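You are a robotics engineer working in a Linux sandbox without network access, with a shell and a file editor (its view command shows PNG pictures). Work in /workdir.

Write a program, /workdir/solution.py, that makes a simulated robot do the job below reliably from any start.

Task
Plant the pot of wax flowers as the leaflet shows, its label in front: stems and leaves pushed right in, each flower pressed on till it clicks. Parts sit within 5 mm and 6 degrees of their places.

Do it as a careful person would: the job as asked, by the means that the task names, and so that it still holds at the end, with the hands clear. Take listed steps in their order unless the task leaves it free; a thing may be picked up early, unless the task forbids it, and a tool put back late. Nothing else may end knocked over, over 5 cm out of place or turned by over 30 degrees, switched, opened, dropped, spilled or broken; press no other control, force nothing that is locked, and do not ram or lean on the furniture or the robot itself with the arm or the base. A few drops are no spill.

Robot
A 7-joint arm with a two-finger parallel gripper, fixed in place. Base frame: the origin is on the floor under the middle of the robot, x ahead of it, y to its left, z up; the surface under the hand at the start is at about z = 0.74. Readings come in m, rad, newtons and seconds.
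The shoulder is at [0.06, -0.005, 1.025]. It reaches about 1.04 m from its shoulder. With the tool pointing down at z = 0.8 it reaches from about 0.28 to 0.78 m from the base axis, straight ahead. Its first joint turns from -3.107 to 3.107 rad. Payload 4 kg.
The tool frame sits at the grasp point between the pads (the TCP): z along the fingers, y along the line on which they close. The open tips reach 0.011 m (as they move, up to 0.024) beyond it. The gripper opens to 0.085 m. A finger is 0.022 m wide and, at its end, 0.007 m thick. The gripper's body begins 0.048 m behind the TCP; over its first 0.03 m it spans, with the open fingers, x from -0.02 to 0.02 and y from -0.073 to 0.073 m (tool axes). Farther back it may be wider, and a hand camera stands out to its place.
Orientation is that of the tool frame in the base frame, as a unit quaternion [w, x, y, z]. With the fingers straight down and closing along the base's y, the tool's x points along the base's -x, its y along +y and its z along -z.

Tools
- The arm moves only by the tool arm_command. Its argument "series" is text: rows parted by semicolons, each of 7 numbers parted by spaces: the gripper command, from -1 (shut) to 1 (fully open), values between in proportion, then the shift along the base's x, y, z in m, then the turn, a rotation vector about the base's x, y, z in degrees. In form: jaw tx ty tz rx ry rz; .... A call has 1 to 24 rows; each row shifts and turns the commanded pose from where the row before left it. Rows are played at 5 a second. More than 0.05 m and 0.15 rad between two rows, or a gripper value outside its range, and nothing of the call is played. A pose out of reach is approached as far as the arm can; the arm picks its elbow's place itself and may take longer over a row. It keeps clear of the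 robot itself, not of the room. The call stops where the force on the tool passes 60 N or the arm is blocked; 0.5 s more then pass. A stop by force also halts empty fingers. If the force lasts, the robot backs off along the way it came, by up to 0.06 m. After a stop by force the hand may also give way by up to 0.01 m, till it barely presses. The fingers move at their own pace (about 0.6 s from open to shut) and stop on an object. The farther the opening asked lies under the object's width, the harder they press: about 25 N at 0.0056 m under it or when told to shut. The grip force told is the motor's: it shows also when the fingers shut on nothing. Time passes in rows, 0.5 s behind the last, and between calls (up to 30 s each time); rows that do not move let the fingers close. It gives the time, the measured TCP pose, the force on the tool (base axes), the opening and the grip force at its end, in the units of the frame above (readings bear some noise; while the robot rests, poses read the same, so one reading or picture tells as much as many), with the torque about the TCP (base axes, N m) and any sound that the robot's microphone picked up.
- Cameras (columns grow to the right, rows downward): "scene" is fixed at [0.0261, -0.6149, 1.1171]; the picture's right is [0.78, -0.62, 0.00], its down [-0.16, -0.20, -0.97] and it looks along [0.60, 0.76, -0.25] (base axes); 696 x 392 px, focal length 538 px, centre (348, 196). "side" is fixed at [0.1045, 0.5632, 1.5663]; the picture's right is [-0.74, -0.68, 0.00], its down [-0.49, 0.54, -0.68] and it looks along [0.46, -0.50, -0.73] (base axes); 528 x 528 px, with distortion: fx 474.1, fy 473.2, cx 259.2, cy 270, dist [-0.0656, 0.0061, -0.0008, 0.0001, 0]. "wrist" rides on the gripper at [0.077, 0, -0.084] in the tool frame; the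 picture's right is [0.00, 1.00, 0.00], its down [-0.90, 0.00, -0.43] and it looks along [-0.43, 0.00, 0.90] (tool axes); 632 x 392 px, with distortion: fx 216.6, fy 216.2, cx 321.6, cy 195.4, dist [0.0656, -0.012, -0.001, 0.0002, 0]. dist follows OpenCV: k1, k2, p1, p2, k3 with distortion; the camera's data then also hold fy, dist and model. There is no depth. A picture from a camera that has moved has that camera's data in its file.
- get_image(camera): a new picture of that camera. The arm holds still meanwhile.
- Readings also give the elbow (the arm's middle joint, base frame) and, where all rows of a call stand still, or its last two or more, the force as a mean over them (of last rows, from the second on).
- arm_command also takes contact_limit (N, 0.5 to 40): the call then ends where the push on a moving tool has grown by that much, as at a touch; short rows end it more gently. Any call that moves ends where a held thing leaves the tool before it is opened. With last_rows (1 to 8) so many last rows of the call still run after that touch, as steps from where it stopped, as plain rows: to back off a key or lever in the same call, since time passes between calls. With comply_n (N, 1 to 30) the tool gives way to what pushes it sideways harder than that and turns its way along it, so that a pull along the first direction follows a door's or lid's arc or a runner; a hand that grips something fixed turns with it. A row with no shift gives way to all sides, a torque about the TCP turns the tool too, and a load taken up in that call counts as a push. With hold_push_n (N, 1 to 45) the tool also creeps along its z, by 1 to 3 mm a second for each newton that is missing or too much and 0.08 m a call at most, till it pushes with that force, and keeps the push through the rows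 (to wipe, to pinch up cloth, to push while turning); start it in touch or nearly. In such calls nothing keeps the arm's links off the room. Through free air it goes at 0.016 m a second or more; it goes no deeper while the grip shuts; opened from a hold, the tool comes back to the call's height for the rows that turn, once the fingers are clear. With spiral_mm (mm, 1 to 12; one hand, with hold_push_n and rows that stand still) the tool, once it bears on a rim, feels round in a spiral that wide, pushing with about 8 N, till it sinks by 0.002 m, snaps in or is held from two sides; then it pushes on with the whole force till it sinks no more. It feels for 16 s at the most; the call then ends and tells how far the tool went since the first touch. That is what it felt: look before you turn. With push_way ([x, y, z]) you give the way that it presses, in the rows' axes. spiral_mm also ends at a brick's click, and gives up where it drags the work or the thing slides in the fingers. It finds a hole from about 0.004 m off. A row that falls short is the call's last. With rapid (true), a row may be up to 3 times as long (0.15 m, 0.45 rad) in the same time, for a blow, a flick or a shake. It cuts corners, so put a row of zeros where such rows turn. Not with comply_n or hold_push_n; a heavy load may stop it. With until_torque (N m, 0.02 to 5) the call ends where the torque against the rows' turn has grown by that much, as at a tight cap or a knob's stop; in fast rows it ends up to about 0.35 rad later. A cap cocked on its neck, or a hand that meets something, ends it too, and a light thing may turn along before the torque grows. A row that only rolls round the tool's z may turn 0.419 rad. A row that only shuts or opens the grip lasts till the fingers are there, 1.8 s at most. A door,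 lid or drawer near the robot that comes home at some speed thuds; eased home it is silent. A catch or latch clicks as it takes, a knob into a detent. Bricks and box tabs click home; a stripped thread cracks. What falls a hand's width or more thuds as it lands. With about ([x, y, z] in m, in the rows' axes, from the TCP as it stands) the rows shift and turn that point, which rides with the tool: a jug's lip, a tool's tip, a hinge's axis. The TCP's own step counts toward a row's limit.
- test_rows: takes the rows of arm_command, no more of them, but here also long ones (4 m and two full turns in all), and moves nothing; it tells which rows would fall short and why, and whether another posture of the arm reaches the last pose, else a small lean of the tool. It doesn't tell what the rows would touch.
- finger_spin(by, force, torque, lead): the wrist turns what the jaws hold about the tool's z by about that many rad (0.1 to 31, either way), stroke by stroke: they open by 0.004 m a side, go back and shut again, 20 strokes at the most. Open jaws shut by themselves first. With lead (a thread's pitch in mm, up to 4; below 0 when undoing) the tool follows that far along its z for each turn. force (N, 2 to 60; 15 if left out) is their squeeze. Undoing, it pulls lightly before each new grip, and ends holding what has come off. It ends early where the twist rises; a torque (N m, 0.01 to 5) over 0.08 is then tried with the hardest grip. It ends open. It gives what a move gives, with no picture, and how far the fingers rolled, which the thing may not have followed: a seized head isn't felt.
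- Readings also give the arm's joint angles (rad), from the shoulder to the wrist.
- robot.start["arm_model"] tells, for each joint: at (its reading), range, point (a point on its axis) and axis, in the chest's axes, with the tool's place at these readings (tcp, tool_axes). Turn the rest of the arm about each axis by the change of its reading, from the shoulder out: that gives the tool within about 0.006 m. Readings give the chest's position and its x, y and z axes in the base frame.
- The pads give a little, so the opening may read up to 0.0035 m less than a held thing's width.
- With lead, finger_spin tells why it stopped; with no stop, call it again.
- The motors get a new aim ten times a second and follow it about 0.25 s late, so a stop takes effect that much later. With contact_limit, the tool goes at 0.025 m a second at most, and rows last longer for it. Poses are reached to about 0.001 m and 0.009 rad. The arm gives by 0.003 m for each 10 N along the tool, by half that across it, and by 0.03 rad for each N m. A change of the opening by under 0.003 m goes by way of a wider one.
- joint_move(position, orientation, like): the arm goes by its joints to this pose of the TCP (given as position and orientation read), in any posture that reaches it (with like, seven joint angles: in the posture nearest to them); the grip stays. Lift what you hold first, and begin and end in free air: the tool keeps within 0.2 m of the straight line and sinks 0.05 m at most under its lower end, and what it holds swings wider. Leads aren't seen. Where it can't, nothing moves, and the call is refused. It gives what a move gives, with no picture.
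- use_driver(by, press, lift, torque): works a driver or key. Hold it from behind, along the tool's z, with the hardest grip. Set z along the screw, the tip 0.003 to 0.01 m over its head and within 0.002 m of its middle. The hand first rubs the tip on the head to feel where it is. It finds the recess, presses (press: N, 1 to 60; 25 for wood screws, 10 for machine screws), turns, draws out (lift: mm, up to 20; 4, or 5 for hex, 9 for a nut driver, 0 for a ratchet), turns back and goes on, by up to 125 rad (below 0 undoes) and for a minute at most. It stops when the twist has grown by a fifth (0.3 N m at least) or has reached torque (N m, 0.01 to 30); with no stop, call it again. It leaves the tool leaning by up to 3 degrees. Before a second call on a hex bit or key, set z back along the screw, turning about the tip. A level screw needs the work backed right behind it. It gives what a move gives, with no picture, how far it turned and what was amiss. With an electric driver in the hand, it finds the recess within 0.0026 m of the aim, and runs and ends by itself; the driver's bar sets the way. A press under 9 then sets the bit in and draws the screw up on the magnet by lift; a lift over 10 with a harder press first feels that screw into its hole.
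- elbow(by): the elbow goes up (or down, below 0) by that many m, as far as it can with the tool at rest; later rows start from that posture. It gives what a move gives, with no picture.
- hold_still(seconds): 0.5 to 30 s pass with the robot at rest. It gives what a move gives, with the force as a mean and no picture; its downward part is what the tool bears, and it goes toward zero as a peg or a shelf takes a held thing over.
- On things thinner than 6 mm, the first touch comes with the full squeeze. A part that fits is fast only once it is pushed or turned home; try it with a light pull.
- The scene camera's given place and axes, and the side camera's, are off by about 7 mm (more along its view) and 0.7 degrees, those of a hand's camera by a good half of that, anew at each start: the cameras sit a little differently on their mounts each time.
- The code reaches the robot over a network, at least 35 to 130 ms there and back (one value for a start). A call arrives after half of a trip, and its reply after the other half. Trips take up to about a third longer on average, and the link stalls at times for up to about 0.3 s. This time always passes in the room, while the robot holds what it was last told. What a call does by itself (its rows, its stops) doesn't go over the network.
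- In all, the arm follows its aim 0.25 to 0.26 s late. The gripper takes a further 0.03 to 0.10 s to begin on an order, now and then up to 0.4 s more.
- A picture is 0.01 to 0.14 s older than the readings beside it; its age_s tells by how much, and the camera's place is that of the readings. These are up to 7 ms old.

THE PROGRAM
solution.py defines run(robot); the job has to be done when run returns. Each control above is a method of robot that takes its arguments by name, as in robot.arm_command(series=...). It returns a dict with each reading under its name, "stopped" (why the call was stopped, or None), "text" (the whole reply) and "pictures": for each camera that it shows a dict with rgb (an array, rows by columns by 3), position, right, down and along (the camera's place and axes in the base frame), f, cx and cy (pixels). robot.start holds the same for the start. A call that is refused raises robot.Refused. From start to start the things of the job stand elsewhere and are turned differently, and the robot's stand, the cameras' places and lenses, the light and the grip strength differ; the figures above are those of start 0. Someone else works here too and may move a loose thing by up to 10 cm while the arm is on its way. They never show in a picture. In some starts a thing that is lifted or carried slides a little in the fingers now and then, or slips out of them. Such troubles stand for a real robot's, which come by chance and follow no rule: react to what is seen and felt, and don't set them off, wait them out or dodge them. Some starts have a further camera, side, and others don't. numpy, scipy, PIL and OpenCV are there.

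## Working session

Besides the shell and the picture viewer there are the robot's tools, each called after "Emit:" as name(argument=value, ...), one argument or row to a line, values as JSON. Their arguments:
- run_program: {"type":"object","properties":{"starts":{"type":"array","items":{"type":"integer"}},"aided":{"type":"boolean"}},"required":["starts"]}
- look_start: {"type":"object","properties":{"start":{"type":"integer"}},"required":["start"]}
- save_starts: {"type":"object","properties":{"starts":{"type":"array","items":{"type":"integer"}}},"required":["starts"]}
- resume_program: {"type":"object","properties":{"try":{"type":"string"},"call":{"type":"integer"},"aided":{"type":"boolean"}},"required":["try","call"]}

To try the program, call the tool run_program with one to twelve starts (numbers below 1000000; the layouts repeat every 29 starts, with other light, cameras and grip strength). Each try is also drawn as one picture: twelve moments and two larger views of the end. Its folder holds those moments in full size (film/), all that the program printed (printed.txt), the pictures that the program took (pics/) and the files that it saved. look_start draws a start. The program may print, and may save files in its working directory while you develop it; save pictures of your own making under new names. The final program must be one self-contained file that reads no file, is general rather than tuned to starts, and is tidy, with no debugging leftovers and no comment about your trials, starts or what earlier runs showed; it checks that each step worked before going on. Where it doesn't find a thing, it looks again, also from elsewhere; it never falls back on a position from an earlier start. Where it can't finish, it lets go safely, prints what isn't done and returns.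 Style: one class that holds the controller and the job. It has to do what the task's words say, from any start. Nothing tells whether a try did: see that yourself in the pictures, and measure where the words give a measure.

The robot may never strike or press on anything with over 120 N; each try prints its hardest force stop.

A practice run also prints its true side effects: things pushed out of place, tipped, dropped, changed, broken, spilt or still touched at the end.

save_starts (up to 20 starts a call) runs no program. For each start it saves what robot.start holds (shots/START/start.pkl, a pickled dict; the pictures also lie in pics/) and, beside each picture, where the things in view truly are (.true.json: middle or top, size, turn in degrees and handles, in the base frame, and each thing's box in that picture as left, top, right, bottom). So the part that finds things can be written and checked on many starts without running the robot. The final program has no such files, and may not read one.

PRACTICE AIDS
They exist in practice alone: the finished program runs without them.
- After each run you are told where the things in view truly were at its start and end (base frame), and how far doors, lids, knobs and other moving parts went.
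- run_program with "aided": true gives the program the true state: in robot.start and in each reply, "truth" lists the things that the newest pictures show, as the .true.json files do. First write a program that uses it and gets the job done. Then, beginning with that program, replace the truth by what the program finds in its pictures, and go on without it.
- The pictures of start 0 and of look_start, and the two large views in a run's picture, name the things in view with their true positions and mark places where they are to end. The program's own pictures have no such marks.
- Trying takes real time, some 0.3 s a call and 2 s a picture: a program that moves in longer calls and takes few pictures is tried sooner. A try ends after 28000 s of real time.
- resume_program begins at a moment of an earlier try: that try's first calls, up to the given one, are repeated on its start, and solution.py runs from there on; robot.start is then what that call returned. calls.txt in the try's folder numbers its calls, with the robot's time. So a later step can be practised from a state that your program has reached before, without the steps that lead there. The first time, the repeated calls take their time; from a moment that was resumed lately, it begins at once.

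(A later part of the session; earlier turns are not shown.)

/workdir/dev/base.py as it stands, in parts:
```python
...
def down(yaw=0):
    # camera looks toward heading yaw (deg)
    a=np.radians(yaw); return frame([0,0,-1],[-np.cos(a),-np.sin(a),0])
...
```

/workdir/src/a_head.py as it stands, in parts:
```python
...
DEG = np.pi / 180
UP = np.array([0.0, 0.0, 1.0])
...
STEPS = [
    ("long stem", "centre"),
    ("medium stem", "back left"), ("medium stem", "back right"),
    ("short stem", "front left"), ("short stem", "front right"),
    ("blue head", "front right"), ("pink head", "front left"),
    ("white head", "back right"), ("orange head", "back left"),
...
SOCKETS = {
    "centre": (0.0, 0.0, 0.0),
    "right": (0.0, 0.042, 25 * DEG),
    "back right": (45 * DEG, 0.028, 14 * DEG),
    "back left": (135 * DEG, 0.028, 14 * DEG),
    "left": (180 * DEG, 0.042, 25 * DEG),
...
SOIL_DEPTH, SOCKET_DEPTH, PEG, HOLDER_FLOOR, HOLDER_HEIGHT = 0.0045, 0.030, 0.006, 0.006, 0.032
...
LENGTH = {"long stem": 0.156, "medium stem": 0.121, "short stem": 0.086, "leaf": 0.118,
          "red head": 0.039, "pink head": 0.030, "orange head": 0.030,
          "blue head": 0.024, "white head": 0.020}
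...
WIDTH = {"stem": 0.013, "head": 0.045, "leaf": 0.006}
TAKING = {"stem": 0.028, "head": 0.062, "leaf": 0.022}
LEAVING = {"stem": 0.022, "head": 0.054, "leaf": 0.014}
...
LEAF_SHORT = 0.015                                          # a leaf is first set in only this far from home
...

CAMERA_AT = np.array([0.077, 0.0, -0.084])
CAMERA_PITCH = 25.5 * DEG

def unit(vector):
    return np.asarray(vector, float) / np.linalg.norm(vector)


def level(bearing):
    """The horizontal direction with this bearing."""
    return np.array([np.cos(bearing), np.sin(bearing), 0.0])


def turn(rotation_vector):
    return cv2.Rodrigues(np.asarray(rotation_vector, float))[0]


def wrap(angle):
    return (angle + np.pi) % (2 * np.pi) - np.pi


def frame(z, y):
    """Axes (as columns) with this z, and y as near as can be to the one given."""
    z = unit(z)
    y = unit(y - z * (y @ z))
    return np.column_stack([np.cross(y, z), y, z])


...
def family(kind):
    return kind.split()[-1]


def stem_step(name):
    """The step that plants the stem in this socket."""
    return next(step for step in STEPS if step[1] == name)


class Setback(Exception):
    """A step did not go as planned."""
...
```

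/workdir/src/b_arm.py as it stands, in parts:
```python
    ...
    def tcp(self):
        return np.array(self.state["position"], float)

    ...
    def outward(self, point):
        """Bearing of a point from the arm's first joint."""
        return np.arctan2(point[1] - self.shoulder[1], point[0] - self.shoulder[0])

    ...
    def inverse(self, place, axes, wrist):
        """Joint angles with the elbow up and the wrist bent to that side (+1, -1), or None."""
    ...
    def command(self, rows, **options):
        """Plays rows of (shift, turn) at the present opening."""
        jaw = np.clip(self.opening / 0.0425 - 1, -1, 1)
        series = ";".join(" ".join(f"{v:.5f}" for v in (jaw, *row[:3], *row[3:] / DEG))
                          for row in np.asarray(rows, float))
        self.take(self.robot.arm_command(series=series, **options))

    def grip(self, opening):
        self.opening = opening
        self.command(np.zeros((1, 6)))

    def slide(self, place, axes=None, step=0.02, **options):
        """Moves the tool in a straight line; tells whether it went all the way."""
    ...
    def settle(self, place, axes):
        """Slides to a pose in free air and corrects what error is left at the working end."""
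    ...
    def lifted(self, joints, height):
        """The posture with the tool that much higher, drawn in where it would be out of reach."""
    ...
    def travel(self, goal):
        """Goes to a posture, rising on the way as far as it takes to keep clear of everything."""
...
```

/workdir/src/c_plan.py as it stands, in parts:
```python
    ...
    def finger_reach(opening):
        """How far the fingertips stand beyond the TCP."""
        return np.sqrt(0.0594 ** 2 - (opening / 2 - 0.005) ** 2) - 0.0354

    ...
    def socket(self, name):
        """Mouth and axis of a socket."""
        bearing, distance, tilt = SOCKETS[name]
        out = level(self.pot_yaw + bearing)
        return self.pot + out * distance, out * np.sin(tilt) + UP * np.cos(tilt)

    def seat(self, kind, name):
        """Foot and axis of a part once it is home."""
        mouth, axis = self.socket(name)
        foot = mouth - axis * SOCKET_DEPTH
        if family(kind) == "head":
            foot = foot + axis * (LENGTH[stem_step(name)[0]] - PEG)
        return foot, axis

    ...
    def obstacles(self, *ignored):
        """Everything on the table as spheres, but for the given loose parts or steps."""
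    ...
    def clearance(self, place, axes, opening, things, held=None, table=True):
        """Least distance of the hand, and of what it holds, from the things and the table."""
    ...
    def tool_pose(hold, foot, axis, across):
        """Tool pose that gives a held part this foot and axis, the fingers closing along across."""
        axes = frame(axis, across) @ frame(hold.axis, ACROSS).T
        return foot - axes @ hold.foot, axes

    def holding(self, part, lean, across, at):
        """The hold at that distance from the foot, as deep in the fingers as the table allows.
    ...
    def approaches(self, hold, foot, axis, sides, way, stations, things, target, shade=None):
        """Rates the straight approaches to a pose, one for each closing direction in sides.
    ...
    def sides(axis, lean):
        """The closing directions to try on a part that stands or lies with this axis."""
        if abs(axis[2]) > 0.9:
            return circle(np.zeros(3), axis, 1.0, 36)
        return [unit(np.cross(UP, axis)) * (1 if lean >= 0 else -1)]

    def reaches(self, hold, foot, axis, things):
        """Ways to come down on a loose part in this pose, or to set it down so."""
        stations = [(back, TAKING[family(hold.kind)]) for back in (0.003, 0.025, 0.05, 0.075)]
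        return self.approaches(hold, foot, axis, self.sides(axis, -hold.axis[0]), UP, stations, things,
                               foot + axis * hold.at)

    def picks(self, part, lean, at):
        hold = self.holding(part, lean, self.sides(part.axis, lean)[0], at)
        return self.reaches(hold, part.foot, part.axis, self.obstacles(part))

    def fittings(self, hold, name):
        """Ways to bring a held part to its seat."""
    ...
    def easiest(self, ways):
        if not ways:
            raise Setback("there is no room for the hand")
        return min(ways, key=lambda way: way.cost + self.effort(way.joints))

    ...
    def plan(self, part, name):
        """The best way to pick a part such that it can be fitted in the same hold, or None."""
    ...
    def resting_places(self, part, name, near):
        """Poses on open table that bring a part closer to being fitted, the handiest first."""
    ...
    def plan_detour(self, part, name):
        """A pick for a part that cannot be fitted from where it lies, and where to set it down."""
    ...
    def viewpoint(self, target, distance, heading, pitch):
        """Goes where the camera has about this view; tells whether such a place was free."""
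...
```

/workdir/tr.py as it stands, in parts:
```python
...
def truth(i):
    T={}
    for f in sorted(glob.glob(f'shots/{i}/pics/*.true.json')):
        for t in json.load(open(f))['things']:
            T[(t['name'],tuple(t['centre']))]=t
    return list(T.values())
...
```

View /workdir/pics/a.png

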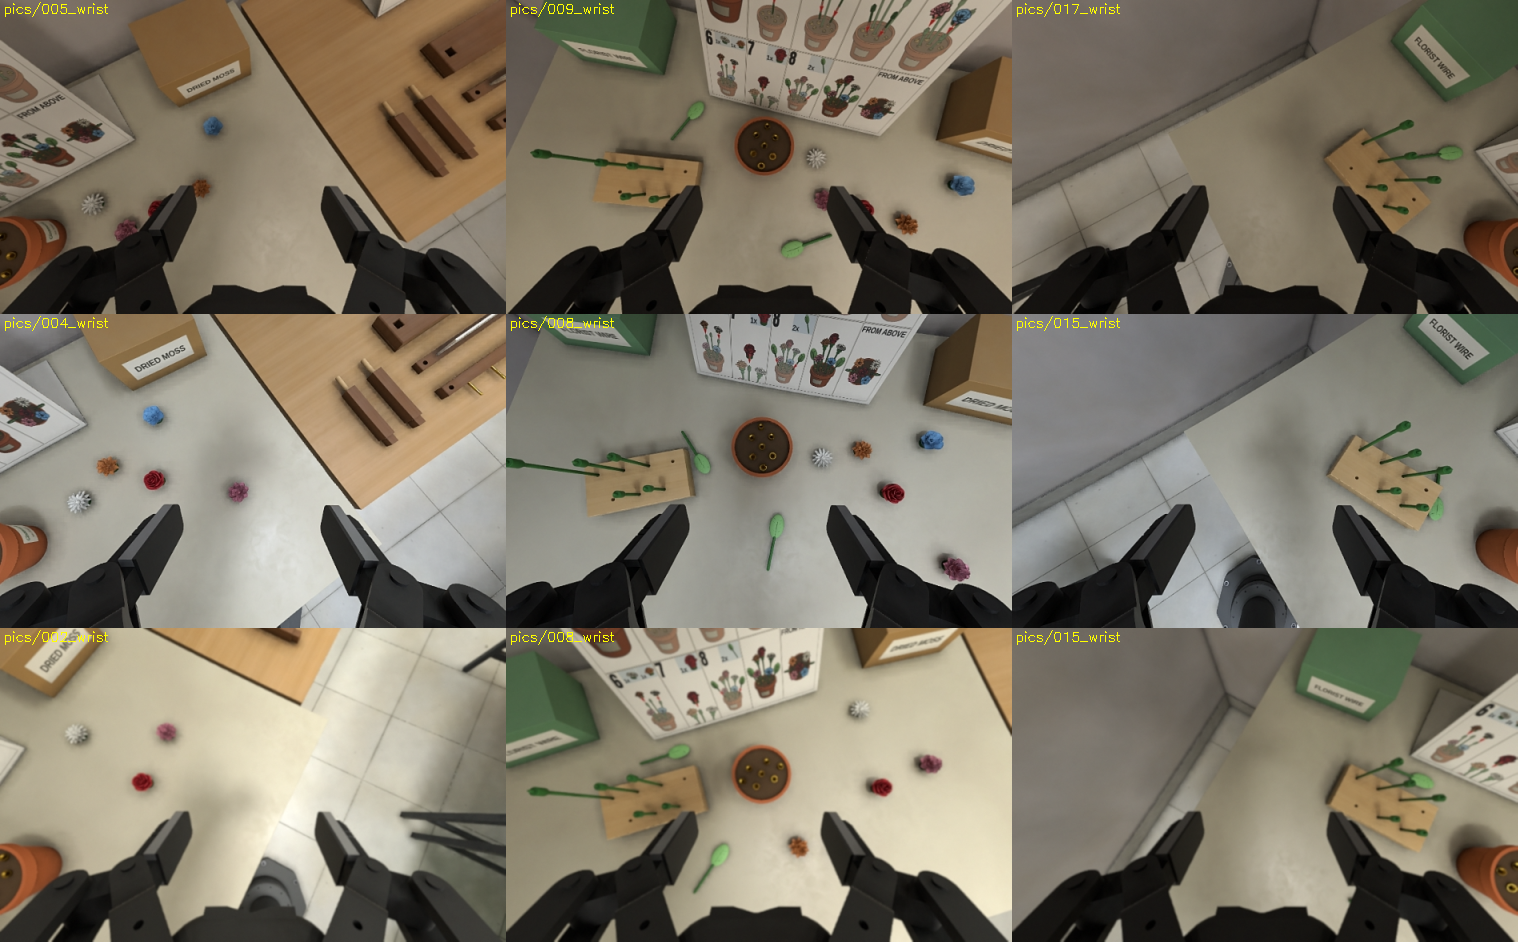

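```bash
cd /workdir && cat > src/e_job.py <<'EOF'

    # ------------------------------------------------------------------ handling

    def rise(self, height, way=UP):
        """Backs out along a straight line, also when a first try is cut short."""
        goal = self.tcp + way * height
        if not self.slide(goal, step=0.015):
            self.slide(goal, step=0.015)

    def check_grip(self):
        if self.state["width"] < 0.4 * WIDTH[family(self.held.kind)]:
            kind, self.held = self.held.kind, None
            raise Setback(f"the {kind} is not in the hand")

    def pick(self, part, way):
        """Takes a loose part, looking at it again all the way down."""
        self.grip(TAKING[family(part.kind)])
        self.travel(way.joints)
        for back in (0.035, 0.008):
            self.track(part)
            place, axes = self.tool_pose(way.hold, part.foot, part.axis, way.across)
            self.settle(place + UP * back, axes)
        lying = part.axis[2] < 0.9
        self.slide(place - UP * 0.003 * lying, axes, step=0.003, contact_limit=2.5)
        if self.tcp[2] - place[2] > 0.005:
            part.steady = False
            raise Setback(f"the fingers met something above the {part.kind}")
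        self.track(part)
        hold = SimpleNamespace(kind=part.kind, at=way.hold.at, axis=unit(part.axis @ self.axes * [1, 0, 1]),
                               foot=(part.foot - self.tcp) @ self.axes * [1, 0, 1])
        self.grip(0.0)
        self.loose = [other for other in self.loose if other is not part]
        self.held = hold
        self.check_grip()
        self.remember_hold()
        self.rise(0.075)
        self.check_grip()

    def set_down(self, rest):
        """Lays the held part on the table."""
        hold = self.held
        way = self.easiest(self.reaches(hold, rest.foot, rest.axis, self.obstacles()))
        self.travel(way.joints)
        self.check_grip()
        place, axes = self.tool_pose(hold, rest.foot, rest.axis, way.across)
        self.slide(place + UP * 0.02, axes, step=0.01, contact_limit=3)
        self.slide(place - UP * 0.012, axes, step=0.003, contact_limit=2)
        self.check_grip()
        self.held = None
        self.grip(TAKING[family(hold.kind)])
        self.rise(0.075)
        self.loose.append(rest)

    def hover(self, name):
        """Brings the held part over its seat, first high enough to find the pot again."""
        way = self.easiest(self.fittings(self.held, name))
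        self.travel(self.lifted(way.joints, 0.06))
        self.check_grip()
        self.track_pot()
        self.track_hold()
        way = self.easiest(self.fittings(self.held, name))
        self.travel(way.joints)
        self.check_grip()
        return way

    def press(self, place, axes, way, force, beyond=0.004):
        """Pushes along -way toward a pose till it meets that force; tells how far short it is."""
        self.slide(place - way * beyond, axes, step=0.004, contact_limit=force)
        self.check_grip()
        return (self.tcp - place) @ way

    def insert(self, name):
        """Sets the held stem or leaf into its socket and lets go."""
        kind = self.held.kind
        way = self.hover(name)
        short = LEAF_SHORT if kind == "leaf" else 0.0
        for miss in NUDGES:
            for gap in (0.015, 0.005):
                self.track_pot()
                self.track_hold()
                foot, axis = self.seat(kind, name)
                place, axes = self.tool_pose(self.held, foot, axis, way.across)
                place += frame(axis, way.across) @ miss
                self.settle(place + axis * (SOCKET_DEPTH + gap), axes)
            for force in (3, 5):
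                left = self.press(place + axis * short, axes, axis, force, beyond=0.0 if short else 0.004)
                if left < 0.004:
                    break
            if left < 0.004 and self.is_inside(name):
                break
            self.slide(place + axis * (SOCKET_DEPTH + 0.02), axes, step=0.01)
        else:
            raise Setback(f"the {kind} did not find its socket")
        if not short:
            self.press(place, axes, axis, 8, beyond=0.008)
        self.held = None
        self.grip(LEAVING[family(kind)])
        self.planted.append((kind, name))
        if short:
            self.rise(0.04, -self.axes[:, 2])
        self.rise(way.back - short, axis)
        return unit(np.cross(axis, way.across))

    def crown(self, name):
        """Presses the held head onto its stem till it clicks, and lets go."""
        kind = self.held.kind
        way = self.hover(name)
        for miss in NUDGES:
            self.track_pot()
            self.track_hold()
            foot, axis = self.seat(kind, name)
            place, axes = self.tool_pose(self.held, self.stem_top(name) - axis * PEG, axis, way.across)
            place += frame(axis, way.across) @ miss
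            self.settle(place + axis * (PEG + 0.005), axes)
            clicks = self.clicks
            for force in (4, 8, 14):
                if self.press(place, axes, axis, force, beyond=0.008) > 0.003 or self.clicks > clicks:
                    break
            if self.clicks > clicks:
                break
            self.slide(place + axis * way.back, axes, step=0.01)
        else:
            raise Setback(f"the {kind} did not click")
        place, axes = self.tool_pose(self.held, foot, axis, way.across)
        self.slide(place + axis * ((self.tcp - place) @ axis), axes)
        self.held = None
        self.grip(LEAVING["head"])
        self.planted.append((kind, name))
        self.rise(way.back, axis)

    def square(self, name, normal):
        """Pinches a leaf's blade, turns it in its socket to face the front, and pushes it home."""
        for _ in range(4):
            foot, axis = self.seat("leaf", name)
            front = level(self.pot_yaw - np.pi / 2)
            normal = normal * np.sign(normal @ front)
            error = np.arctan2(np.cross(normal, front) @ axis, normal @ front)
            things, ways = self.obstacles(("leaf", name)), []
            for lean, share, side in product((0, 10, 20, -10), (0, 0.25, 0.5), (1, -1)):
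                along = -np.array([np.sin(lean * DEG), 0.0, np.cos(lean * DEG)])
                hold = SimpleNamespace(kind="leaf", foot=UP * 0.018 - along * 0.104, axis=along)
                opening = 0.02 + 0.022 * abs(np.sin(share * error))
                first, last = (self.approaches(hold, foot, axis, [side * across], axis,
                                               [(back, width) for back in (0.0, 0.02, 0.04, 0.075)],
                                               things, foot + axis * 0.1)
                               for across, width in ((turn(axis * share * error) @ normal, opening), (front, 0.018)))
                for way, end in product(first, last):
                    if np.abs(way.joints - end.joints).max() < 2:
                        way.cost += end.cost + 0.02 * abs(lean) + 3 * abs(share * error)
                        way.opening, way.end = opening, end.across
                        ways.append(way)
            way = self.easiest(ways)
            self.grip(way.opening)
            self.travel(way.joints)
            place, axes = self.tool_pose(way.hold, foot, axis, way.across)
            self.settle(place + axis * 0.04, axes)
            self.slide(place, axes, step=0.005, contact_limit=4)
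            self.grip(0.0)
            self.debug("pinched", name, error)
            place, axes = self.tool_pose(way.hold, foot, axis, way.end)
            self.slide(place + axis * ((self.tcp - place) @ axis), axes)
            self.slide(place - axis * 0.018, axes, step=0.003, contact_limit=4)
            self.debug("pushed", name, (self.tcp - place) @ axis)
            self.grip(0.018)
            self.rise(0.06, axis)
            normal = self.blade_normal(name)
            if abs(normal @ front) > np.cos(3 * DEG):
                return
        raise Setback(f"the {name} leaf does not face the front")

    def turn_pot(self, amount):
        """Turns the empty pot on the table with the fingertips pressed on its soil."""
        self.grip(0.078)
        hold = UP * (self.finger_reach(self.opening) - SOIL_DEPTH)
        ways = []
        for side, wrist in product((1, -1), repeat=2):
            axes = frame(-UP, level(self.pot_yaw + side * np.pi / 2))
            joints = self.inverse(self.pot + hold + UP * 0.05, axes, wrist)
            if joints is not None and abs(joints[6] + amount) < 2.9:
                ways.append(SimpleNamespace(cost=0.0, joints=joints, axes=axes))
        way = self.easiest(ways)
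        self.travel(way.joints)
        self.track_pot()
        self.settle(self.pot + hold + UP * 0.008, way.axes)
        self.slide(self.pot + hold - UP * 0.004, way.axes, step=0.003, contact_limit=3)
        count = int(abs(amount) / 0.17) + 1
        self.command([np.zeros(6)] * 4 + [np.r_[0, 0, 0, UP * amount / count]] * count, hold_push_n=22)
        self.grip(0.085)
        self.rise(0.07)
        self.pot_yaw += amount

    # ------------------------------------------------------------------- the job

    def face_label(self):
        """Turns the pot till its label faces the robot."""
        for _ in range(6):
            error = wrap(np.arctan2(self.pot[1], self.pot[0]) - np.pi / 2 - self.pot_yaw)
            if abs(error) < 6 * DEG:
                return
            self.turn_pot(np.clip(1.06 * error, -110 * DEG, 110 * DEG))
            self.measure_pot()
        raise Setback("the pot could not be turned")

    def choose(self, kind, name):
        """The loose part of this kind that is handiest for this socket."""
        if not any(part.kind == kind for part in self.loose):
            self.search(kind)
        return min((part for part in self.loose if part.kind == kind),
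                   key=lambda part: np.linalg.norm(part.foot - self.socket(name)[0]) + (not part.steady))

    def carry_out(self, kind, name):
        """One try at a step: fits the part, or lays it where it can be taken better."""
        part = self.choose(kind, name)
        way = self.plan(part, name)
        if way is None:
            way, rest = self.plan_detour(part, name)
            self.pick(part, way)
            self.set_down(rest)
            return
        self.pick(part, way)
        if family(kind) == "head":
            self.crown(name)
        else:
            normal = self.insert(name)
            if kind == "leaf":
                self.square(name, normal)
        self.verify(kind, name)

    def let_go(self, name):
        """Gets clear of the work and lays down whatever is still in the hand."""
        if self.tcp[2] < self.table + 0.25:
            self.rise(0.06)
        if self.held is not None:
            self.check_grip()
            part = SimpleNamespace(kind=self.held.kind, axis=UP)
            for rest in self.resting_places(part, name, self.tcp):
                if self.reaches(self.held, rest.foot, rest.axis, self.obstacles()):
                    return self.set_down(rest)

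    def work(self):
        self.survey()
        self.face_label()
        for step in STEPS:
            for _ in range(8):
                try:
                    self.let_go(step[1]) if self.held is not None else None
                    self.carry_out(*step)
                except Setback as trouble:
                    print(f"{step[0]}, {step[1]}: {trouble}")
                    self.debug("setback", trouble)
                    self.rise(0.05)
                if step in self.planted:
                    break
            else:
                raise Setback(f"the {step[0]} could not be fitted")
        self.travel(self.lifted(self.joints, 0.1))
EOF
python - <<'EOF'
s=open('/workdir/src/a_head.py').read()
s=s.replace('''
CAMERA_AT =''','''# Where to try next when a part does not go in.
NUDGES = 0.002 * np.array([[0, 0, 0], [0, 0, 0], [1, 0, 0], [-1, 0, 0], [0, 1, 0], [0, -1, 0]])

CAMERA_AT =''')
open('/workdir/src/a_head.py','w').write(s)
EOF
cat > dev/aid2.py <<'EOF'
import pickle,builtins,time,traceback,inspect
_log=open('log.txt','w')
def log(*a): builtins.print(*a,file=_log,flush=True)
print=log
np.set_printoptions(precision=4,suppress=True,linewidth=200)
NAMES={'red rose head':'red head','pink peony head':'pink head','orange succulent head':'orange head','blue blossom head':'blue head','white daisy head':'white head','leaf pick':'leaf'}
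class Aided(Florist):
    meta=[]
    def snap(s,tag):
        o=s.robot.get_image(camera='wrist'); p=dict(o['pictures']['wrist']); p.pop('rgb')
        p.update(tag=tag,tcp=s.tcp,R=s.axes,width=s.state['width'],truth=o.get('truth'),t=o.get('time_s'),held=s.held and vars(s.held).copy(),pot=s.pot,yaw=s.pot_yaw,planted=list(s.planted))
        s.meta.append(p); pickle.dump(s.meta,open('meta.pkl','wb'))
        if 'heard' in o['text']: log('   pic',[l for l in o['text'].split('\n') if 'heard' in l])
        for t in o['truth']:
            if 'clay' in t['name']:
                c=np.r_[t['centre'][:2],0.8125]
                if s.pot is not None and np.linalg.norm(c-s.pot)>0.004 and tag!='cal': log('  !! POT MOVED',tag,c-s.pot,t['yaw']-s.pot_yaw/DEG)
                s.pot=c; s.pot_yaw=t['yaw']*DEG
        return o['truth']
    def part(s,t):
        k=NAMES.get(t['name'],t['name'])
        if k not in LENGTH: return None
        a=turn(level(t['yaw']*DEG)*t['tilt']*DEG)@UP if t['tilt']>5 else UP
        if k!='leaf' and t['tilt']>20 or k=='leaf' and (abs(t['tilt']-90)>3 or t['centre'][2]>0.748): log('  ODD POSE',t); raise RuntimeError('odd pose')
        c=np.array(t['centre'])
        return SimpleNamespace(kind=k,foot=c-a*LENGTH[k]/2,axis=a,steady=True)
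    def take(s,r):
        super().take(r); st=s.state['stopped']
        if st and 'as was asked' not in st: log('  !! stop',s.state['time_s'],st[:90])
        if 'heard' in s.state['text']: log('  ',s.state['time_s'],[l for l in s.state['text'].split('\n') if 'heard' in l],s.state['ft_force'])
    def swing(s,g):
        super().swing(g)
        if np.abs(s.joints-g).max()>0.2: log('  !! posture off',g,s.joints)
    def things(s,T,k): return [t for t in T if NAMES.get(t['name'],t['name'])==k]
    def remember_hold(s): s.inhand('gripped')
    def track_hold(s): s.inhand('hold')
    def is_inside(s,name): s.inhand('inside'); return True
    def inhand(s,tag):
        h=s.held; T=s.snap(tag+' '+h.kind); c=s.tcp+s.axes@(h.foot+h.axis*LENGTH[h.kind]/2); L=s.things(T,h.kind)
        if not L: log('  !! not in view',tag); return
        t=min(L,key=lambda t:np.linalg.norm(t['centre']-c)); d=s.axes.T@(t['centre']-c)*1000; dt=t['tilt']-np.degrees(np.arccos(min(1,(s.axes@h.axis)[2])))
        log('  ','!! SLID' if np.linalg.norm(d)>3 or abs(dt)>3 else '',tag,s.state['time_s'],d.round(1),'dtilt %.1f'%dt,'w',s.state['width'],t if np.linalg.norm(d)>15 else '')
    def track_pot(s):
        if inspect.stack()[1].function=='turn_pot': s.snap('potturn')
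        elif not s.meta or s.meta[-1]['t']<s.state['time_s']: pass
    def stem_top(s,name):
        st=stem_step(name)[0]; m,a=s.socket(name); P=m-a*0.015; c=min((np.array(t['centre']) for t in s.things(s.meta[-1]['truth'],st)),key=lambda c:np.linalg.norm(np.cross(c-P,a)))
        n=P+unit(c-P)*(LENGTH[st]-0.015); log('  top off',((n-P-a*(LENGTH[st]-0.015))*1000).round(1)); return n
    def track(s,part):
        T=s.snap('track '+part.kind); L=[t for t in s.things(T,part.kind) if np.linalg.norm(t['centre'][:2]-s.pot[:2])>0.06]
        if not L: log('  !! unseen'); s.loose=[o for o in s.loose if o is not part]; raise Setback('unseen')
        n=s.part(min(L,key=lambda t:np.linalg.norm(t['centre']-part.foot-part.axis*LENGTH[part.kind]/2))); d=np.linalg.norm(n.foot-part.foot); da=np.linalg.norm(n.axis-part.axis)
        if d>0.003: log('  !! MOVED',part.kind,s.state['time_s'],n.foot-part.foot,n.axis,part.axis)
        part.foot,part.axis=n.foot,n.axis
        if d>0.008 or da>0.15: raise Setback('moved')
    def sweep(s):
        pot=[t for t in s.robot.start['truth'] if 'clay' in t['name']][0]['centre']; mid=s.outward(pot)
        T={}; az=mid+np.array([-46,-23,0,23,46])*DEG
        if abs(s.joints[0]-az[0])>abs(s.joints[0]-az[-1]): az=az[::-1]
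        s.grip(0.085)
        for a in az:
            s.viewpoint(np.r_[s.shoulder[:2],s.table]+level(a)*0.62,0.42,a+np.pi,98*DEG)
            for t in s.snap('survey'): T[(t['name'],tuple(t['centre']))]=t
        return list(T.values())
    def search(s,kind):
        T=[t for t in s.things(s.sweep(),kind) if not any(np.linalg.norm(t['centre']-s.seat(*st)[0]-s.seat(*st)[1]*LENGTH[kind]/2)<0.008 for st in s.planted if st[0]==kind)]; log('  search',T)
        for t in T:
            c=np.array(t['centre'])
            for h in (180,250,110,40):
                if s.viewpoint(c,0.2,s.outward(c)+h*DEG,(90 if h==180 else 55)*DEG): s.snap('dropped '+kind)
        s.loose+=[s.part(t) for t in T]
        if not T: raise RuntimeError('lost')
    def survey(s):
        F=[]; C=[]
        for t in s.sweep():
            p=s.part(t)
            if p: s.loose.append(p); C.append(t['centre'][:2])
            elif 'clay' not in t['name']:
                X,Y=np.meshgrid(np.linspace(-1,1,int(t['size'][0]/.012))*(t['size'][0]/2-.005),np.linspace(-1,1,int(t['size'][1]/.012))*(t['size'][1]/2-.005))
                P=np.c_[X.ravel(),Y.ravel(),0*X.ravel()]; H=np.full(len(P),t['size'][2]-.005)
                if 'leaflet' in t['name']: H=(P[:,1]/t['size'][1]+.5)*t['size'][2]
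                P=P@turn(UP*t['yaw']*DEG).T+np.r_[t['centre'][:2],0.74]
                for z in (0,.025,.05,.075):
                    k=(H>z)&((z==0)|((abs(X.ravel())>X.max()-.001)|(abs(Y.ravel())>Y.max()-.001))&('leaflet' not in t['name'])); F.append(np.c_[P[k]+np.outer(H[k]-z,UP),np.full(k.sum(),.006)])
        s.furniture=np.vstack(F); log(len(s.loose),'parts',len(s.furniture))
        from scipy.spatial import Delaunay
        G=np.mgrid[-1:1:0.015,-1:1:0.015].reshape(2,-1).T; G=G[Delaunay(C).find_simplex(G)>=0]; s.bare=np.c_[G,np.full(len(G),0.74)]
        for h,p in ((250,55),(180,60),(110,55),(40,60)):
            if s.viewpoint(s.pot,0.18,s.outward(s.pot)+h*DEG,p*DEG): s.snap('cal')
    def measure_pot(s): s.snap('cal'); log('pot err',wrap(np.arctan2(s.pot[1],s.pot[0])-np.pi/2-s.pot_yaw)/DEG)
    def state_of(s,k,name,tag):
        foot,a=s.seat(k,name); c=foot+a*LENGTH[k]/2; L=s.things(s.snap(tag+' '+k),k)
        if not L: log('  ',tag,'unseen'); return
        t=min(L,key=lambda t:np.linalg.norm(t['centre']-c)); log('  ',tag,(frame(a,level(s.pot_yaw+SOCKETS[name][0]+np.pi/2)).T@(t['centre']-c)*1000).round(1),'tilt',t['tilt'],'yaw %.0f'%(wrap(2*(t['yaw']*DEG-s.pot_yaw))/2/DEG),s.state['time_s'],'w',s.state['width']); return t
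    def verify(s,k,name): s.state_of(k,name,'placed')
    def blade_normal(s,name):
        t=s.state_of('leaf',name,'blade'); a=s.socket(name)[1]; return unit(np.cross(a,np.cross(level(t['yaw']*DEG+np.pi/2),a)))
    def debug(s,tag,*a):
        log('  ',tag,*a)
        if tag in('pinched','pushed'): s.state_of('leaf',a[0],tag)
    def pick(s,part,w):
        log(part.kind,'t',s.state['time_s'],'lean %.0f'%(np.arctan2(-w.hold.axis[0],-w.hold.axis[2])/DEG),'room %.1f cost %.1f'%(w.room*1000,w.cost),w.joints.round(2)); super().pick(part,w); s.inhand('lifted')
    def set_down(s,r): log('  set down',r.foot,r.axis); super().set_down(r)
    def hover(s,name):
        w=super().hover(name); log('  fit',name,'room %.1f cost %.1f'%(w.room*1000,w.cost),w.joints.round(2),'spin %.0f'%(wrap(np.arctan2(w.across[1],w.across[0])-s.pot_yaw)/DEG)); return w
    def press(s,p,R,a,F,**k):
        e0=s.tcp-p+(s.axes-R)@s.held.foot; r=super().press(p,R,a,F,**k); e=s.tcp-p+(s.axes-R)@s.held.foot; f=frame(a,R[:,1]); log('  press',F,(e0@f*1000).round(1),(e@f*1000).round(1),s.state['ft_force'],bool(s.state['stopped'])); return r
    def square(s,name,n): s.state_of('leaf',name,'released'); super().square(name,n)
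def run(robot):
    s=Aided(robot)
    try: s.work(); log('done',s.state['time_s'])
    except Exception: log(traceback.format_exc())
    s.snap('end')
EOF
cat > dev/t3.py <<'EOF'
import pickle,os,sys,time
sys.path.insert(0,'/workdir'); os.chdir('/workdir'); from tr import truth
src=''.join(open(f).read() for f in ('src/a_head.py','src/b_arm.py','src/c_plan.py','src/e_job.py','dev/aid2.py'))
TT={i:truth(i) for i in range(29)}; os.chdir('/tmp'); exec(src)
import builtins; print=builtins.print
for i in range(29):
    d=pickle.load(open(f'/workdir/shots/{i}/start.pkl','rb')); f=Aided(SimpleNamespace(start=d)); f.sweep=lambda:TT[i]; f.viewpoint=lambda *a:False
    t=[t for t in TT[i] if 'clay' in t['name']][0]; f.pot=np.r_[t['centre'][:2],0.8125]; f.pot_yaw=np.arctan2(f.pot[1],f.pot[0])-np.pi/2; f.survey()
    out=[]; t0=time.time()
    for k,n in STEPS:
        L=[p for p in f.loose if p.kind==k]
        if L:
            p=f.choose(k,n); w=f.plan(p,n)
            if w is None:
                try: w,r=f.plan_detour(p,n); out.append('D%.0f/%.1f(%.2f)'%(np.arctan2(-w.hold.axis[0],-w.hold.axis[2])/DEG,w.cost,np.linalg.norm(r.foot-p.foot)))
                except Setback: out.append('FAIL '+k)
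            else: out.append('%.1f'%w.cost)
            f.loose=[o for o in f.loose if o is not p]
        f.planted.append((k,n))
    print(i,' '.join(out),'%.1fs'%(time.time()-t0),flush=True)
EOF
python dev/t3.py
```

```text
0 0.0 0.0 0.0 0.0 0.0 0.0 0.0 0.0 0.0 0.0 0.7 D105/0.0(0.06) 7.0s
1 0.0 0.0 0.0 0.0 0.0 0.2 0.0 0.0 0.0 0.0 0.0 D-105/0.0(0.08) 7.6s
2 0.0 0.1 0.0 0.0 0.0 0.2 0.0 0.1 0.0 0.0 D90/1.2(0.16) 0.0 7.4s
3 0.0 0.0 0.0 0.0 0.0 0.0 0.0 0.0 0.0 0.0 D90/0.6(0.03) D90/0.0(0.09) 7.1s
4 0.0 0.0 0.0 0.0 0.0 0.0 0.0 0.0 0.0 0.0 D105/0.8(0.25) 1.0 7.9sTraceback (most recent call last):
  File "/workdir/dev/t3.py", line 8, in <module>
    t=[t for t in TT[i] if 'clay' in t['name']][0]; f.pot=np.r_[t['centre'][:2],0.8125]; f.pot_yaw=np.arctan2(f.pot[1],f.pot[0])-np.pi/2; f.survey()
                                                                                                                                          ~~~~~~~~^^
  File "<string>", line 854, in survey
    return _nx.concatenate(arrs, 0, dtype=dtype, casting=casting)
           ~~~~~~~~~~~~~~~^^^^^^^^^^^^^^^^^^^^^^^^^^^^^^^^^^^^^^^
ValueError: need at least one array to concatenate
```

```bash
cd /workdir && ls src dev | tr '\n' ' ' && wc -l src/* && sed -i 's/F=\[\]; C=\[\]/F=[np.empty((0,4))]; C=[]/' dev/aid2.py && sed -i 's/for i in range(29):\n    d=/X/' dev/t3.py && timeout 550 python dev/t3.py
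```

```text
dev: aid1.py aid2.py am0.py ba0.py base.py cl0.py e1.py e10.py e11.py e12.py e13.py e2.py e3.py e4.py e5.py e6.py e7.py e8.py e9.py kin.py show.py t1.py t2.py t3.py t_ik.py  src: a_head.py b_arm.py c_plan.py e_job.py   133 src/a_head.py
  141 src/b_arm.py
  239 src/c_plan.py
  256 src/e_job.py
  769 total
0 0.0 0.0 0.0 0.0 0.0 0.0 0.0 0.0 0.0 0.0 0.7 D105/0.0(0.06) 6.7s
1 0.0 0.0 0.0 0.0 0.0 0.2 0.0 0.0 0.0 0.0 0.0 D-105/0.0(0.08) 7.7s
2 0.0 0.1 0.0 0.0 0.0 0.2 0.0 0.1 0.0 0.0 D90/1.2(0.16) 0.0 7.5s
3 0.0 0.0 0.0 0.0 0.0 0.0 0.0 0.0 0.0 0.0 D90/0.6(0.03) D90/0.0(0.09) 6.8s
4 0.0 0.0 0.0 0.0 0.0 0.0 0.0 0.0 0.0 0.0 D105/0.8(0.25) 1.0 7.4s
5 0.0 0.0 0.0 0.0 0.0 0.0 0.0 0.0 0.0 0.0 0.1 0.5 5.6s
6 0.0 0.0 0.0 0.0 0.0 0.0 0.0 0.1 0.4 0.0 D90/0.0(0.08) D-105/0.0(0.17) 8.9s
7 0.0 0.0 0.0 0.0 0.0 0.0 0.0 0.0 0.0 0.0 1.2 0.0 8.5s
8 0.0 0.0 0.0 0.0 0.0 0.0 0.0 0.0 0.0 0.0 3.4 D90/1.3(0.08) 7.5s
9 0.0 0.0 0.0 0.0 0.0 0.0 0.0 0.0 0.0 0.0 D120/0.3(0.24) D90/0.0(0.37) 7.0s
10 0.0 0.0 0.0 0.0 0.0 0.0 0.0 0.0 0.0 0.0 D90/0.2(0.02) D90/0.9(0.21) 5.0s
11 0.0 0.1 0.2 0.0 0.0 0.0 0.0 0.0 0.0 0.0 FAIL leaf 0.0 5.2s
12 0.0 0.0 0.0 0.0 0.0 0.5 0.0 0.0 0.0 0.0 0.2 D120/1.3(0.15) 7.7s
13 0.0 0.1 0.0 0.0 0.0 0.0 0.0 0.0 0.0 0.0 D75/0.9(0.16) 0.0 5.8s
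14 0.0 0.0 0.0 0.0 0.0 0.0 0.0 0.0 0.0 0.0 2.7 0.0 5.9s
15 0.0 0.0 0.0 0.0 0.0 0.0 0.0 0.1 0.0 0.0 FAIL leaf D105/0.0(0.17) 6.3s
16 0.1 0.1 0.0 0.1 0.0 0.0 0.0 0.0 0.0 0.0 0.0 0.0 5.6s
17 0.0 0.1 0.0 0.1 0.0 0.0 0.0 0.0 0.0 0.0 D90/0.7(0.10) 0.0 5.5s
18 0.0 0.0 0.0 0.0 0.0 0.0 0.0 0.0 0.0 0.0 0.1 1.9 5.8s
19 0.0 0.0 0.0 0.0 0.0 0.0 0.0 0.0 0.0 0.0 D105/0.0(0.31) 0.3 7.9s
20 0.1 0.0 0.0 0.0 0.0 0.0 0.0 0.0 0.0 0.0 0.0 0.0 7.6s
21 0.0 0.0 0.2 0.0 0.0 0.1 0.0 0.0 0.0 0.0 0.0 0.3 6.8s
22 0.0 0.0 0.0 0.0 0.0 0.0 0.0 0.0 0.0 0.0 D105/1.8(0.36) FAIL leaf 8.1s
23 0.0 0.0 0.0 0.0 0.0 0.0 0.0 0.0 0.0 0.0 1.8 D-90/0.0(0.28) 7.5s
24 0.2 0.0 0.0 0.0 0.0 0.0 0.0 0.0 0.0 0.0 FAIL leaf D90/0.0(0.21) 5.7s
25 0.0 0.0 0.0 0.0 0.0 0.0 0.0 0.0 0.0 0.1 D-90/0.0(0.11) 0.1 8.7s
26 0.0 0.1 0.0 0.0 0.0 0.0 0.0 0.0 0.0 0.1 D105/2.1(0.26) FAIL leaf 8.1s
27 0.0 0.3 0.1 0.0 0.0 0.2 0.0 0.0 0.0 0.0 D-90/0.0(0.20) 0.7 7.0s
28 0.0 0.0 0.0 0.0 0.0 0.0 0.0 0.0 0.0 0.0 0.3 FAIL leaf 5.5s
```

```bash
cd /workdir && cat > dev/t4.py <<'EOF'
exec(open('/workdir/dev/t3.py').read().split("for i in range(29):\n    d=")[0])
for i,n in ((11,'left'),(15,'left'),(22,'right'),(24,'left'),(26,'right'),(28,'right')):
    d=pickle.load(open(f'/workdir/shots/{i}/start.pkl','rb')); f=Aided(SimpleNamespace(start=d)); f.sweep=lambda:TT[i]; f.viewpoint=lambda *a:False
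    t=[t for t in TT[i] if 'clay' in t['name']][0]; f.pot=np.r_[t['centre'][:2],0.8125]; f.pot_yaw=np.arctan2(f.pot[1],f.pot[0])-np.pi/2; f.survey()
    f.loose=[p for p in f.loose if p.kind=='leaf']; f.planted=STEPS[:10]
    if n=='right': p=f.choose('leaf','left'); f.loose=[o for o in f.loose if o is not p]; f.planted=STEPS[:11]
    p=f.choose('leaf',n); print(i,n,'pot r %.2f'%np.linalg.norm(f.pot[:2]-f.shoulder[:2]),'leaf r %.2f'%np.linalg.norm((p.foot+p.axis*.058-f.shoulder)[:2]),'dir %.0f'%(wrap(np.arctan2(-p.axis[1],-p.axis[0])-f.outward(p.foot))/DEG),f.shoulder)
    print('  picks',[(l,len(f.picks(p,l*DEG,0.058))) for l in range(-150,151,15) if f.picks(p,l*DEG,0.058)])
    for l in (35,40,45,50,55): print('  fit',l,sorted(round(w.cost,1) for w in f.fittings(f.holding(p,l*DEG,f.sides(p.axis,1)[0],0.058),n)),end='')
    print()
EOF
python dev/t4.py
```

```text
11 left pot r 0.59 leaf r 0.65 dir -9 [0.06   0.     1.0248]
  picks []
  fit 35 [np.float64(1.7), np.float64(1.7), np.float64(2.0), np.float64(2.0), np.float64(2.0), np.float64(2.0), np.float64(2.3), np.float64(2.3), np.float64(2.4), np.float64(2.4), np.float64(2.6), np.float64(2.6), np.float64(3.8), np.float64(3.8)]  fit 40 [np.float64(1.9), np.float64(1.9), np.float64(2.1), np.float64(2.1), np.float64(2.4), np.float64(2.4), np.float64(2.5), np.float64(2.5), np.float64(2.5), np.float64(2.5), np.float64(2.6), np.float64(2.6), np.float64(3.6), np.float64(3.6)]  fit 45 [np.float64(2.2), np.float64(2.2), np.float64(2.2), np.float64(2.2), np.float64(2.5), np.float64(2.5), np.float64(2.6), np.float64(2.6), np.float64(2.7), np.float64(2.7), np.float64(3.4), np.float64(3.4)]  fit 50 [np.float64(2.2), np.float64(2.2), np.float64(2.5), np.float64(2.5), np.float64(2.6), np.float64(2.6), np.float64(2.7), np.float64(2.7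), np.float64(2.8), np.float64(2.8), np.float64(3.2), np.float64(3.2)]  fit 55 [np.float64(2.3), np.float64(2.3), np.float64(2.7), np.float64(2.7), np.float64(2.9), np.float64(2.9), np.float64(2.9), np.float64(2.9), np.float64(2.9), np.float64(2.9), np.float64(3.2), np.float64(3.2)]
15 left pot r 0.55 leaf r 0.60 dir -51 [0.0598 0.     1.0249]
  picks []
  fit 35 [np.float64(1.6), np.float64(1.6), np.float64(1.7), np.float64(1.7), np.float64(2.0), np.float64(2.0), np.float64(2.1), np.float64(2.1), np.float64(2.4), np.float64(2.4), np.float64(2.6), np.float64(2.6), np.float64(2.6), np.float64(2.6), np.float64(3.7), np.float64(3.7)]  fit 40 [np.float64(1.7), np.float64(1.7), np.float64(2.0), np.float64(2.0), np.float64(2.1), np.float64(2.1), np.float64(2.5), np.float64(2.5), np.float64(2.6), np.float64(2.6), np.float64(2.7), np.float64(2.7), np.float64(3.6), np.float64(3.6)]  fit 45 [np.float64(2.1), np.float64(2.1), np.float64(2.1), np.float64(2.1), np.float64(2.6), np.float64(2.6), np.float64(2.6), np.float64(2.6), np.float64(2.8), np.float64(2.8), np.float64(2.8), np.float64(2.8), np.float64(3.5), np.float64(3.5)]  fit 50 [np.float64(2.2), np.float64(2.2), np.float64(2.5), np.float64(2.5), np.float64(2.7), np.float64(2.7), np.float64(2.9), np.float64(2.9), np.float64(3.0), np.float64(3.0), np.float64(3.4), np.float64(3.4)]  fit 55 [np.float64(2.2), np.float64(2.2), np.float64(2.8), np.float64(2.8), np.float64(2.8), np.float64(2.8), np.float64(3.0), np.float64(3.0), np.float64(3.1), np.float64(3.1), np.float64(3.3), np.float64(3.3)]
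22 right pot r 0.54 leaf r 0.82 dir 100 [0.0599 0.0001 1.025 ]
  picks []
  fit 35 [np.float64(1.6), np.float64(1.6), np.float64(1.8), np.float64(1.8), np.float64(1.9), np.float64(1.9), np.float64(2.0), np.float64(2.0), np.float64(2.4), np.float64(2.4), np.float64(2.6), np.float64(2.6), np.float64(2.6), np.float64(2.6), np.float64(2.7), np.float64(2.7), np.float64(2.9), np.float64(2.9)]  fit 40 [np.float64(2.0), np.float64(2.0), np.float64(2.0), np.float64(2.0), np.float64(2.2), np.float64(2.2), np.float64(2.4), np.float64(2.4), np.float64(2.7), np.float64(2.7), np.float64(2.7), np.float64(2.7), np.float64(2.7), np.float64(2.7), np.float64(2.9), np.float64(2.9)]  fit 45 [np.float64(2.2), np.float64(2.2), np.float64(2.4), np.float64(2.4), np.float64(2.5), np.float64(2.5), np.float64(2.7), np.float64(2.7), np.float64(2.8), np.float64(2.8), np.float64(2.9), np.float64(2.9), np.float64(3.1), np.float64(3.1)]  fit 50 [np.float64(2.4), np.float64(2.4), np.float64(2.5), np.float64(2.5), np.float64(2.8), np.float64(2.8), np.float64(2.8), np.float64(2.8), np.float64(2.9), np.float64(2.9), np.float64(3.0), np.float64(3.0), np.float64(3.2), np.float64(3.2)]  fit 55 [np.float64(2.5), np.float64(2.5), np.float64(2.8), np.float64(2.8), np.float64(2.8), np.float64(2.8), np.float64(3.0), np.float64(3.0), np.float64(3.1), np.float64(3.1), np.float64(3.2), np.float64(3.2), np.float64(3.3), np.float64(3.3)]
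24 left pot r 0.63 leaf r 0.72 dir 88 [0.0601 0.0001 1.0248]
  picks []
  fit 35 [np.float64(1.5), np.float64(1.5), np.float64(1.8), np.float64(1.8), np.float64(2.3), np.float64(2.3), np.float64(2.3), np.float64(2.3), np.float64(2.5), np.float64(2.5), np.float64(2.9), np.float64(2.9), np.float64(2.9), np.float64(2.9)]  fit 40 [np.float64(1.9), np.float64(1.9), np.float64(2.0), np.float64(2.0), np.float64(2.4), np.float64(2.4), np.float64(2.4), np.float64(2.4), np.float64(2.6), np.float64(2.6), np.float64(2.6), np.float64(2.6), np.float64(3.9), np.float64(3.9)]  fit 45 [np.float64(2.1), np.float64(2.1), np.float64(2.3), np.float64(2.3), np.float64(2.5), np.float64(2.5), np.float64(2.5), np.float64(2.5), np.float64(2.6), np.float64(2.6), np.float64(2.7), np.float64(2.7), np.float64(3.8), np.float64(3.8)]  fit 50 [np.float64(2.2), np.float64(2.2), np.float64(2.6), np.float64(2.6), np.float64(2.6), np.float64(2.6), np.float64(2.7), np.float64(2.7), np.float64(2.8), np.float64(2.8), np.float64(2.8), np.float64(2.8), np.float64(3.8), np.float64(3.8)]  fit 55 [np.float64(2.5), np.float64(2.5), np.float64(2.6), np.float64(2.6), np.float64(2.8), np.float64(2.8), np.float64(2.8), np.float64(2.8), np.float64(2.9), np.float64(2.9), np.float64(3.3), np.float64(3.3), np.float64(3.8), np.float64(3.8)]
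26 right pot r 0.59 leaf r 0.77 dir -91 [0.06   0.0001 1.0248]
  picks []
  fit 35 [np.float64(1.7), np.float64(1.7), np.float64(1.9), np.float64(1.9), np.float64(2.2), np.float64(2.2), np.float64(2.5), np.float64(2.5), np.float64(2.8), np.float64(2.8), np.float64(2.9), np.float64(2.9), np.float64(2.9), np.float64(2.9), np.float64(3.7), np.float64(3.7)]  fit 40 [np.float64(2.0), np.float64(2.0), np.float64(2.0), np.float64(2.0), np.float64(2.5), np.float64(2.5), np.float64(2.8), np.float64(2.8), np.float64(2.9), np.float64(2.9), np.float64(2.9), np.float64(2.9), np.float64(3.0), np.float64(3.0), np.float64(3.8), np.float64(3.8)]  fit 45 [np.float64(2.2), np.float64(2.2), np.float64(2.4), np.float64(2.4), np.float64(2.5), np.float64(2.5), np.float64(3.0), np.float64(3.0), np.float64(3.0), np.float64(3.0), np.float64(3.1), np.float64(3.1), np.float64(3.9), np.float64(3.9)]  fit 50 [np.float64(2.3), np.float64(2.3), np.float64(2.6), np.float64(2.6), np.float64(2.7), np.float64(2.7), np.float64(3.0), np.float64(3.0), np.float64(3.1), np.float64(3.1), np.float64(3.1), np.float64(3.1), np.float64(4.0), np.float64(4.0)]  fit 55 [np.float64(2.5), np.float64(2.5), np.float64(2.6), np.float64(2.6), np.float64(3.0), np.float64(3.0), np.float64(3.0), np.float64(3.0), np.float64(3.2), np.float64(3.2), np.float64(3.2), np.float64(3.2), np.float64(4.1), np.float64(4.1)]
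28 right pot r 0.63 leaf r 0.81 dir -70 [0.0599 0.0002 1.0249]
  picks []
  fit 35 [np.float64(1.9), np.float64(1.9), np.float64(2.1), np.float64(2.1), np.float64(2.5), np.float64(2.5), np.float64(2.8), np.float64(2.8), np.float64(2.8), np.float64(2.8), np.float64(2.9), np.float64(2.9)]  fit 40 [np.float64(2.1), np.float64(2.1), np.float64(2.3), np.float64(2.3), np.float64(2.5), np.float64(2.5), np.float64(2.9), np.float64(2.9), np.float64(3.0), np.float64(3.0), np.float64(3.0), np.float64(3.0)]  fit 45 [np.float64(2.3), np.float64(2.3), np.float64(2.6), np.float64(2.6), np.float64(2.7), np.float64(2.7), np.float64(3.0), np.float64(3.0), np.float64(3.1), np.float64(3.1), np.float64(3.1), np.float64(3.1)]  fit 50 [np.float64(2.4), np.float64(2.4), np.float64(2.6), np.float64(2.6), np.float64(3.0), np.float64(3.0), np.float64(3.1), np.float64(3.1), np.float64(3.2), np.float64(3.2), np.float64(3.2), np.float64(3.2)]  fit 55 [np.float64(2.5), np.float64(2.5), np.float64(2.6), np.float64(2.6), np.float64(3.0), np.float64(3.0), np.float64(3.3), np.float64(3.3), np.float64(3.3), np.float64(3.3), np.float64(3.5), np.float64(3.5)]
```

```bash
cd /workdir && cat > dev/t4.py <<'EOF'
exec(open('/workdir/dev/t3.py').read().split("for i in range(29):\n    d=")[0])
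for i in range(29):
    d=pickle.load(open(f'/workdir/shots/{i}/start.pkl','rb')); f=Aided(SimpleNamespace(start=d)); f.sweep=lambda:TT[i]; f.viewpoint=lambda *a:False
    t=[t for t in TT[i] if 'clay' in t['name']][0]; f.pot=np.r_[t['centre'][:2],0.8125]; f.pot_yaw=np.arctan2(f.pot[1],f.pot[0])-np.pi/2; f.survey()
    f.loose=[p for p in f.loose if p.kind=='leaf']; f.planted=STEPS[:10]
    for p in f.loose:
        if f.picks(p,90*DEG,0.058): continue
        T=f.obstacles(p); o=[]
        for at in (.01,.035,.058,.093):
            h=f.holding(p,90*DEG,f.sides(p.axis,1)[0],at); P,R=f.tool_pose(h,p.foot,p.axis,f.sides(p.axis,1)[0]); o.append(round(1000*f.clearance(P,R,.022,T,table=False)))
        print(i,'r %.2f'%np.linalg.norm((p.foot+p.axis*.058-f.shoulder)[:2]),'room',o,'ik',[f.inverse(P,R,w) is not None for w in (1,-1)],'pot %.3f'%np.linalg.norm((p.foot+p.axis*.058-f.pot)[:2]),[t['name'][:9] for t in TT[i] if t['size'][0]>.15])
EOF
python dev/t4.py
```

```text
2 r 0.73 room [21, 37, 37, 37] ik [False, False] pot 0.201 ['flower po', 'stem hold']
4 r 0.43 room [13, 2, 1, 1] ik [True, False] pot 0.120 ['stem hold']
5 r 0.84 room [37, 37, 37, 37] ik [False, False] pot 0.306 []
6 r 0.77 room [30, 37, 37, 37] ik [False, False] pot 0.372 ['stem hold']
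6 r 0.64 room [17, 20, -1, -6] ik [True, False] pot 0.127 ['stem hold']
7 r 0.78 room [37, 37, 37, 37] ik [False, False] pot 0.432 ['stem hold', 'flower po']
7 r 0.75 room [37, 37, 28, 19] ik [False, False] pot 0.284 ['stem hold', 'flower po']
9 r 0.51 room [13, 3, 1, -2] ik [True, False] pot 0.113 ['stem hold']
11 r 0.65 room [3, -2, -2, -3] ik [True, False] pot 0.115 []
12 r 0.74 room [37, 37, 35, 19] ik [False, False] pot 0.381 ['stem hold']
13 r 0.83 room [37, 37, 37, 37] ik [False, False] pot 0.302 []
15 r 0.60 room [-6, -6, -6, -6] ik [True, False] pot 0.065 []
22 r 0.77 room [-6, 0, 8, 7] ik [False, False] pot 0.292 ['stem hold']
22 r 0.82 room [37, 37, 25, -8] ik [False, False] pot 0.372 ['stem hold']
23 r 0.38 room [37, 37, 37, 37] ik [False, False] pot 0.260 ['stem hold']
24 r 0.72 room [37, 37, 37, 37] ik [True, False] pot 0.238 []
25 r 0.69 room [-6, -6, 8, 23] ik [True, False] pot 0.142 ['stem hold']
26 r 0.74 room [7, 15, 32, 37] ik [False, False] pot 0.199 ['stem hold']
26 r 0.77 room [37, 37, 37, 37] ik [False, False] pot 0.419 ['stem hold']
27 r 0.46 room [37, 37, 37, 37] ik [False, False] pot 0.181 ['stem hold']
28 r 0.81 room [37, 37, 37, 37] ik [False, False] pot 0.400 []
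```

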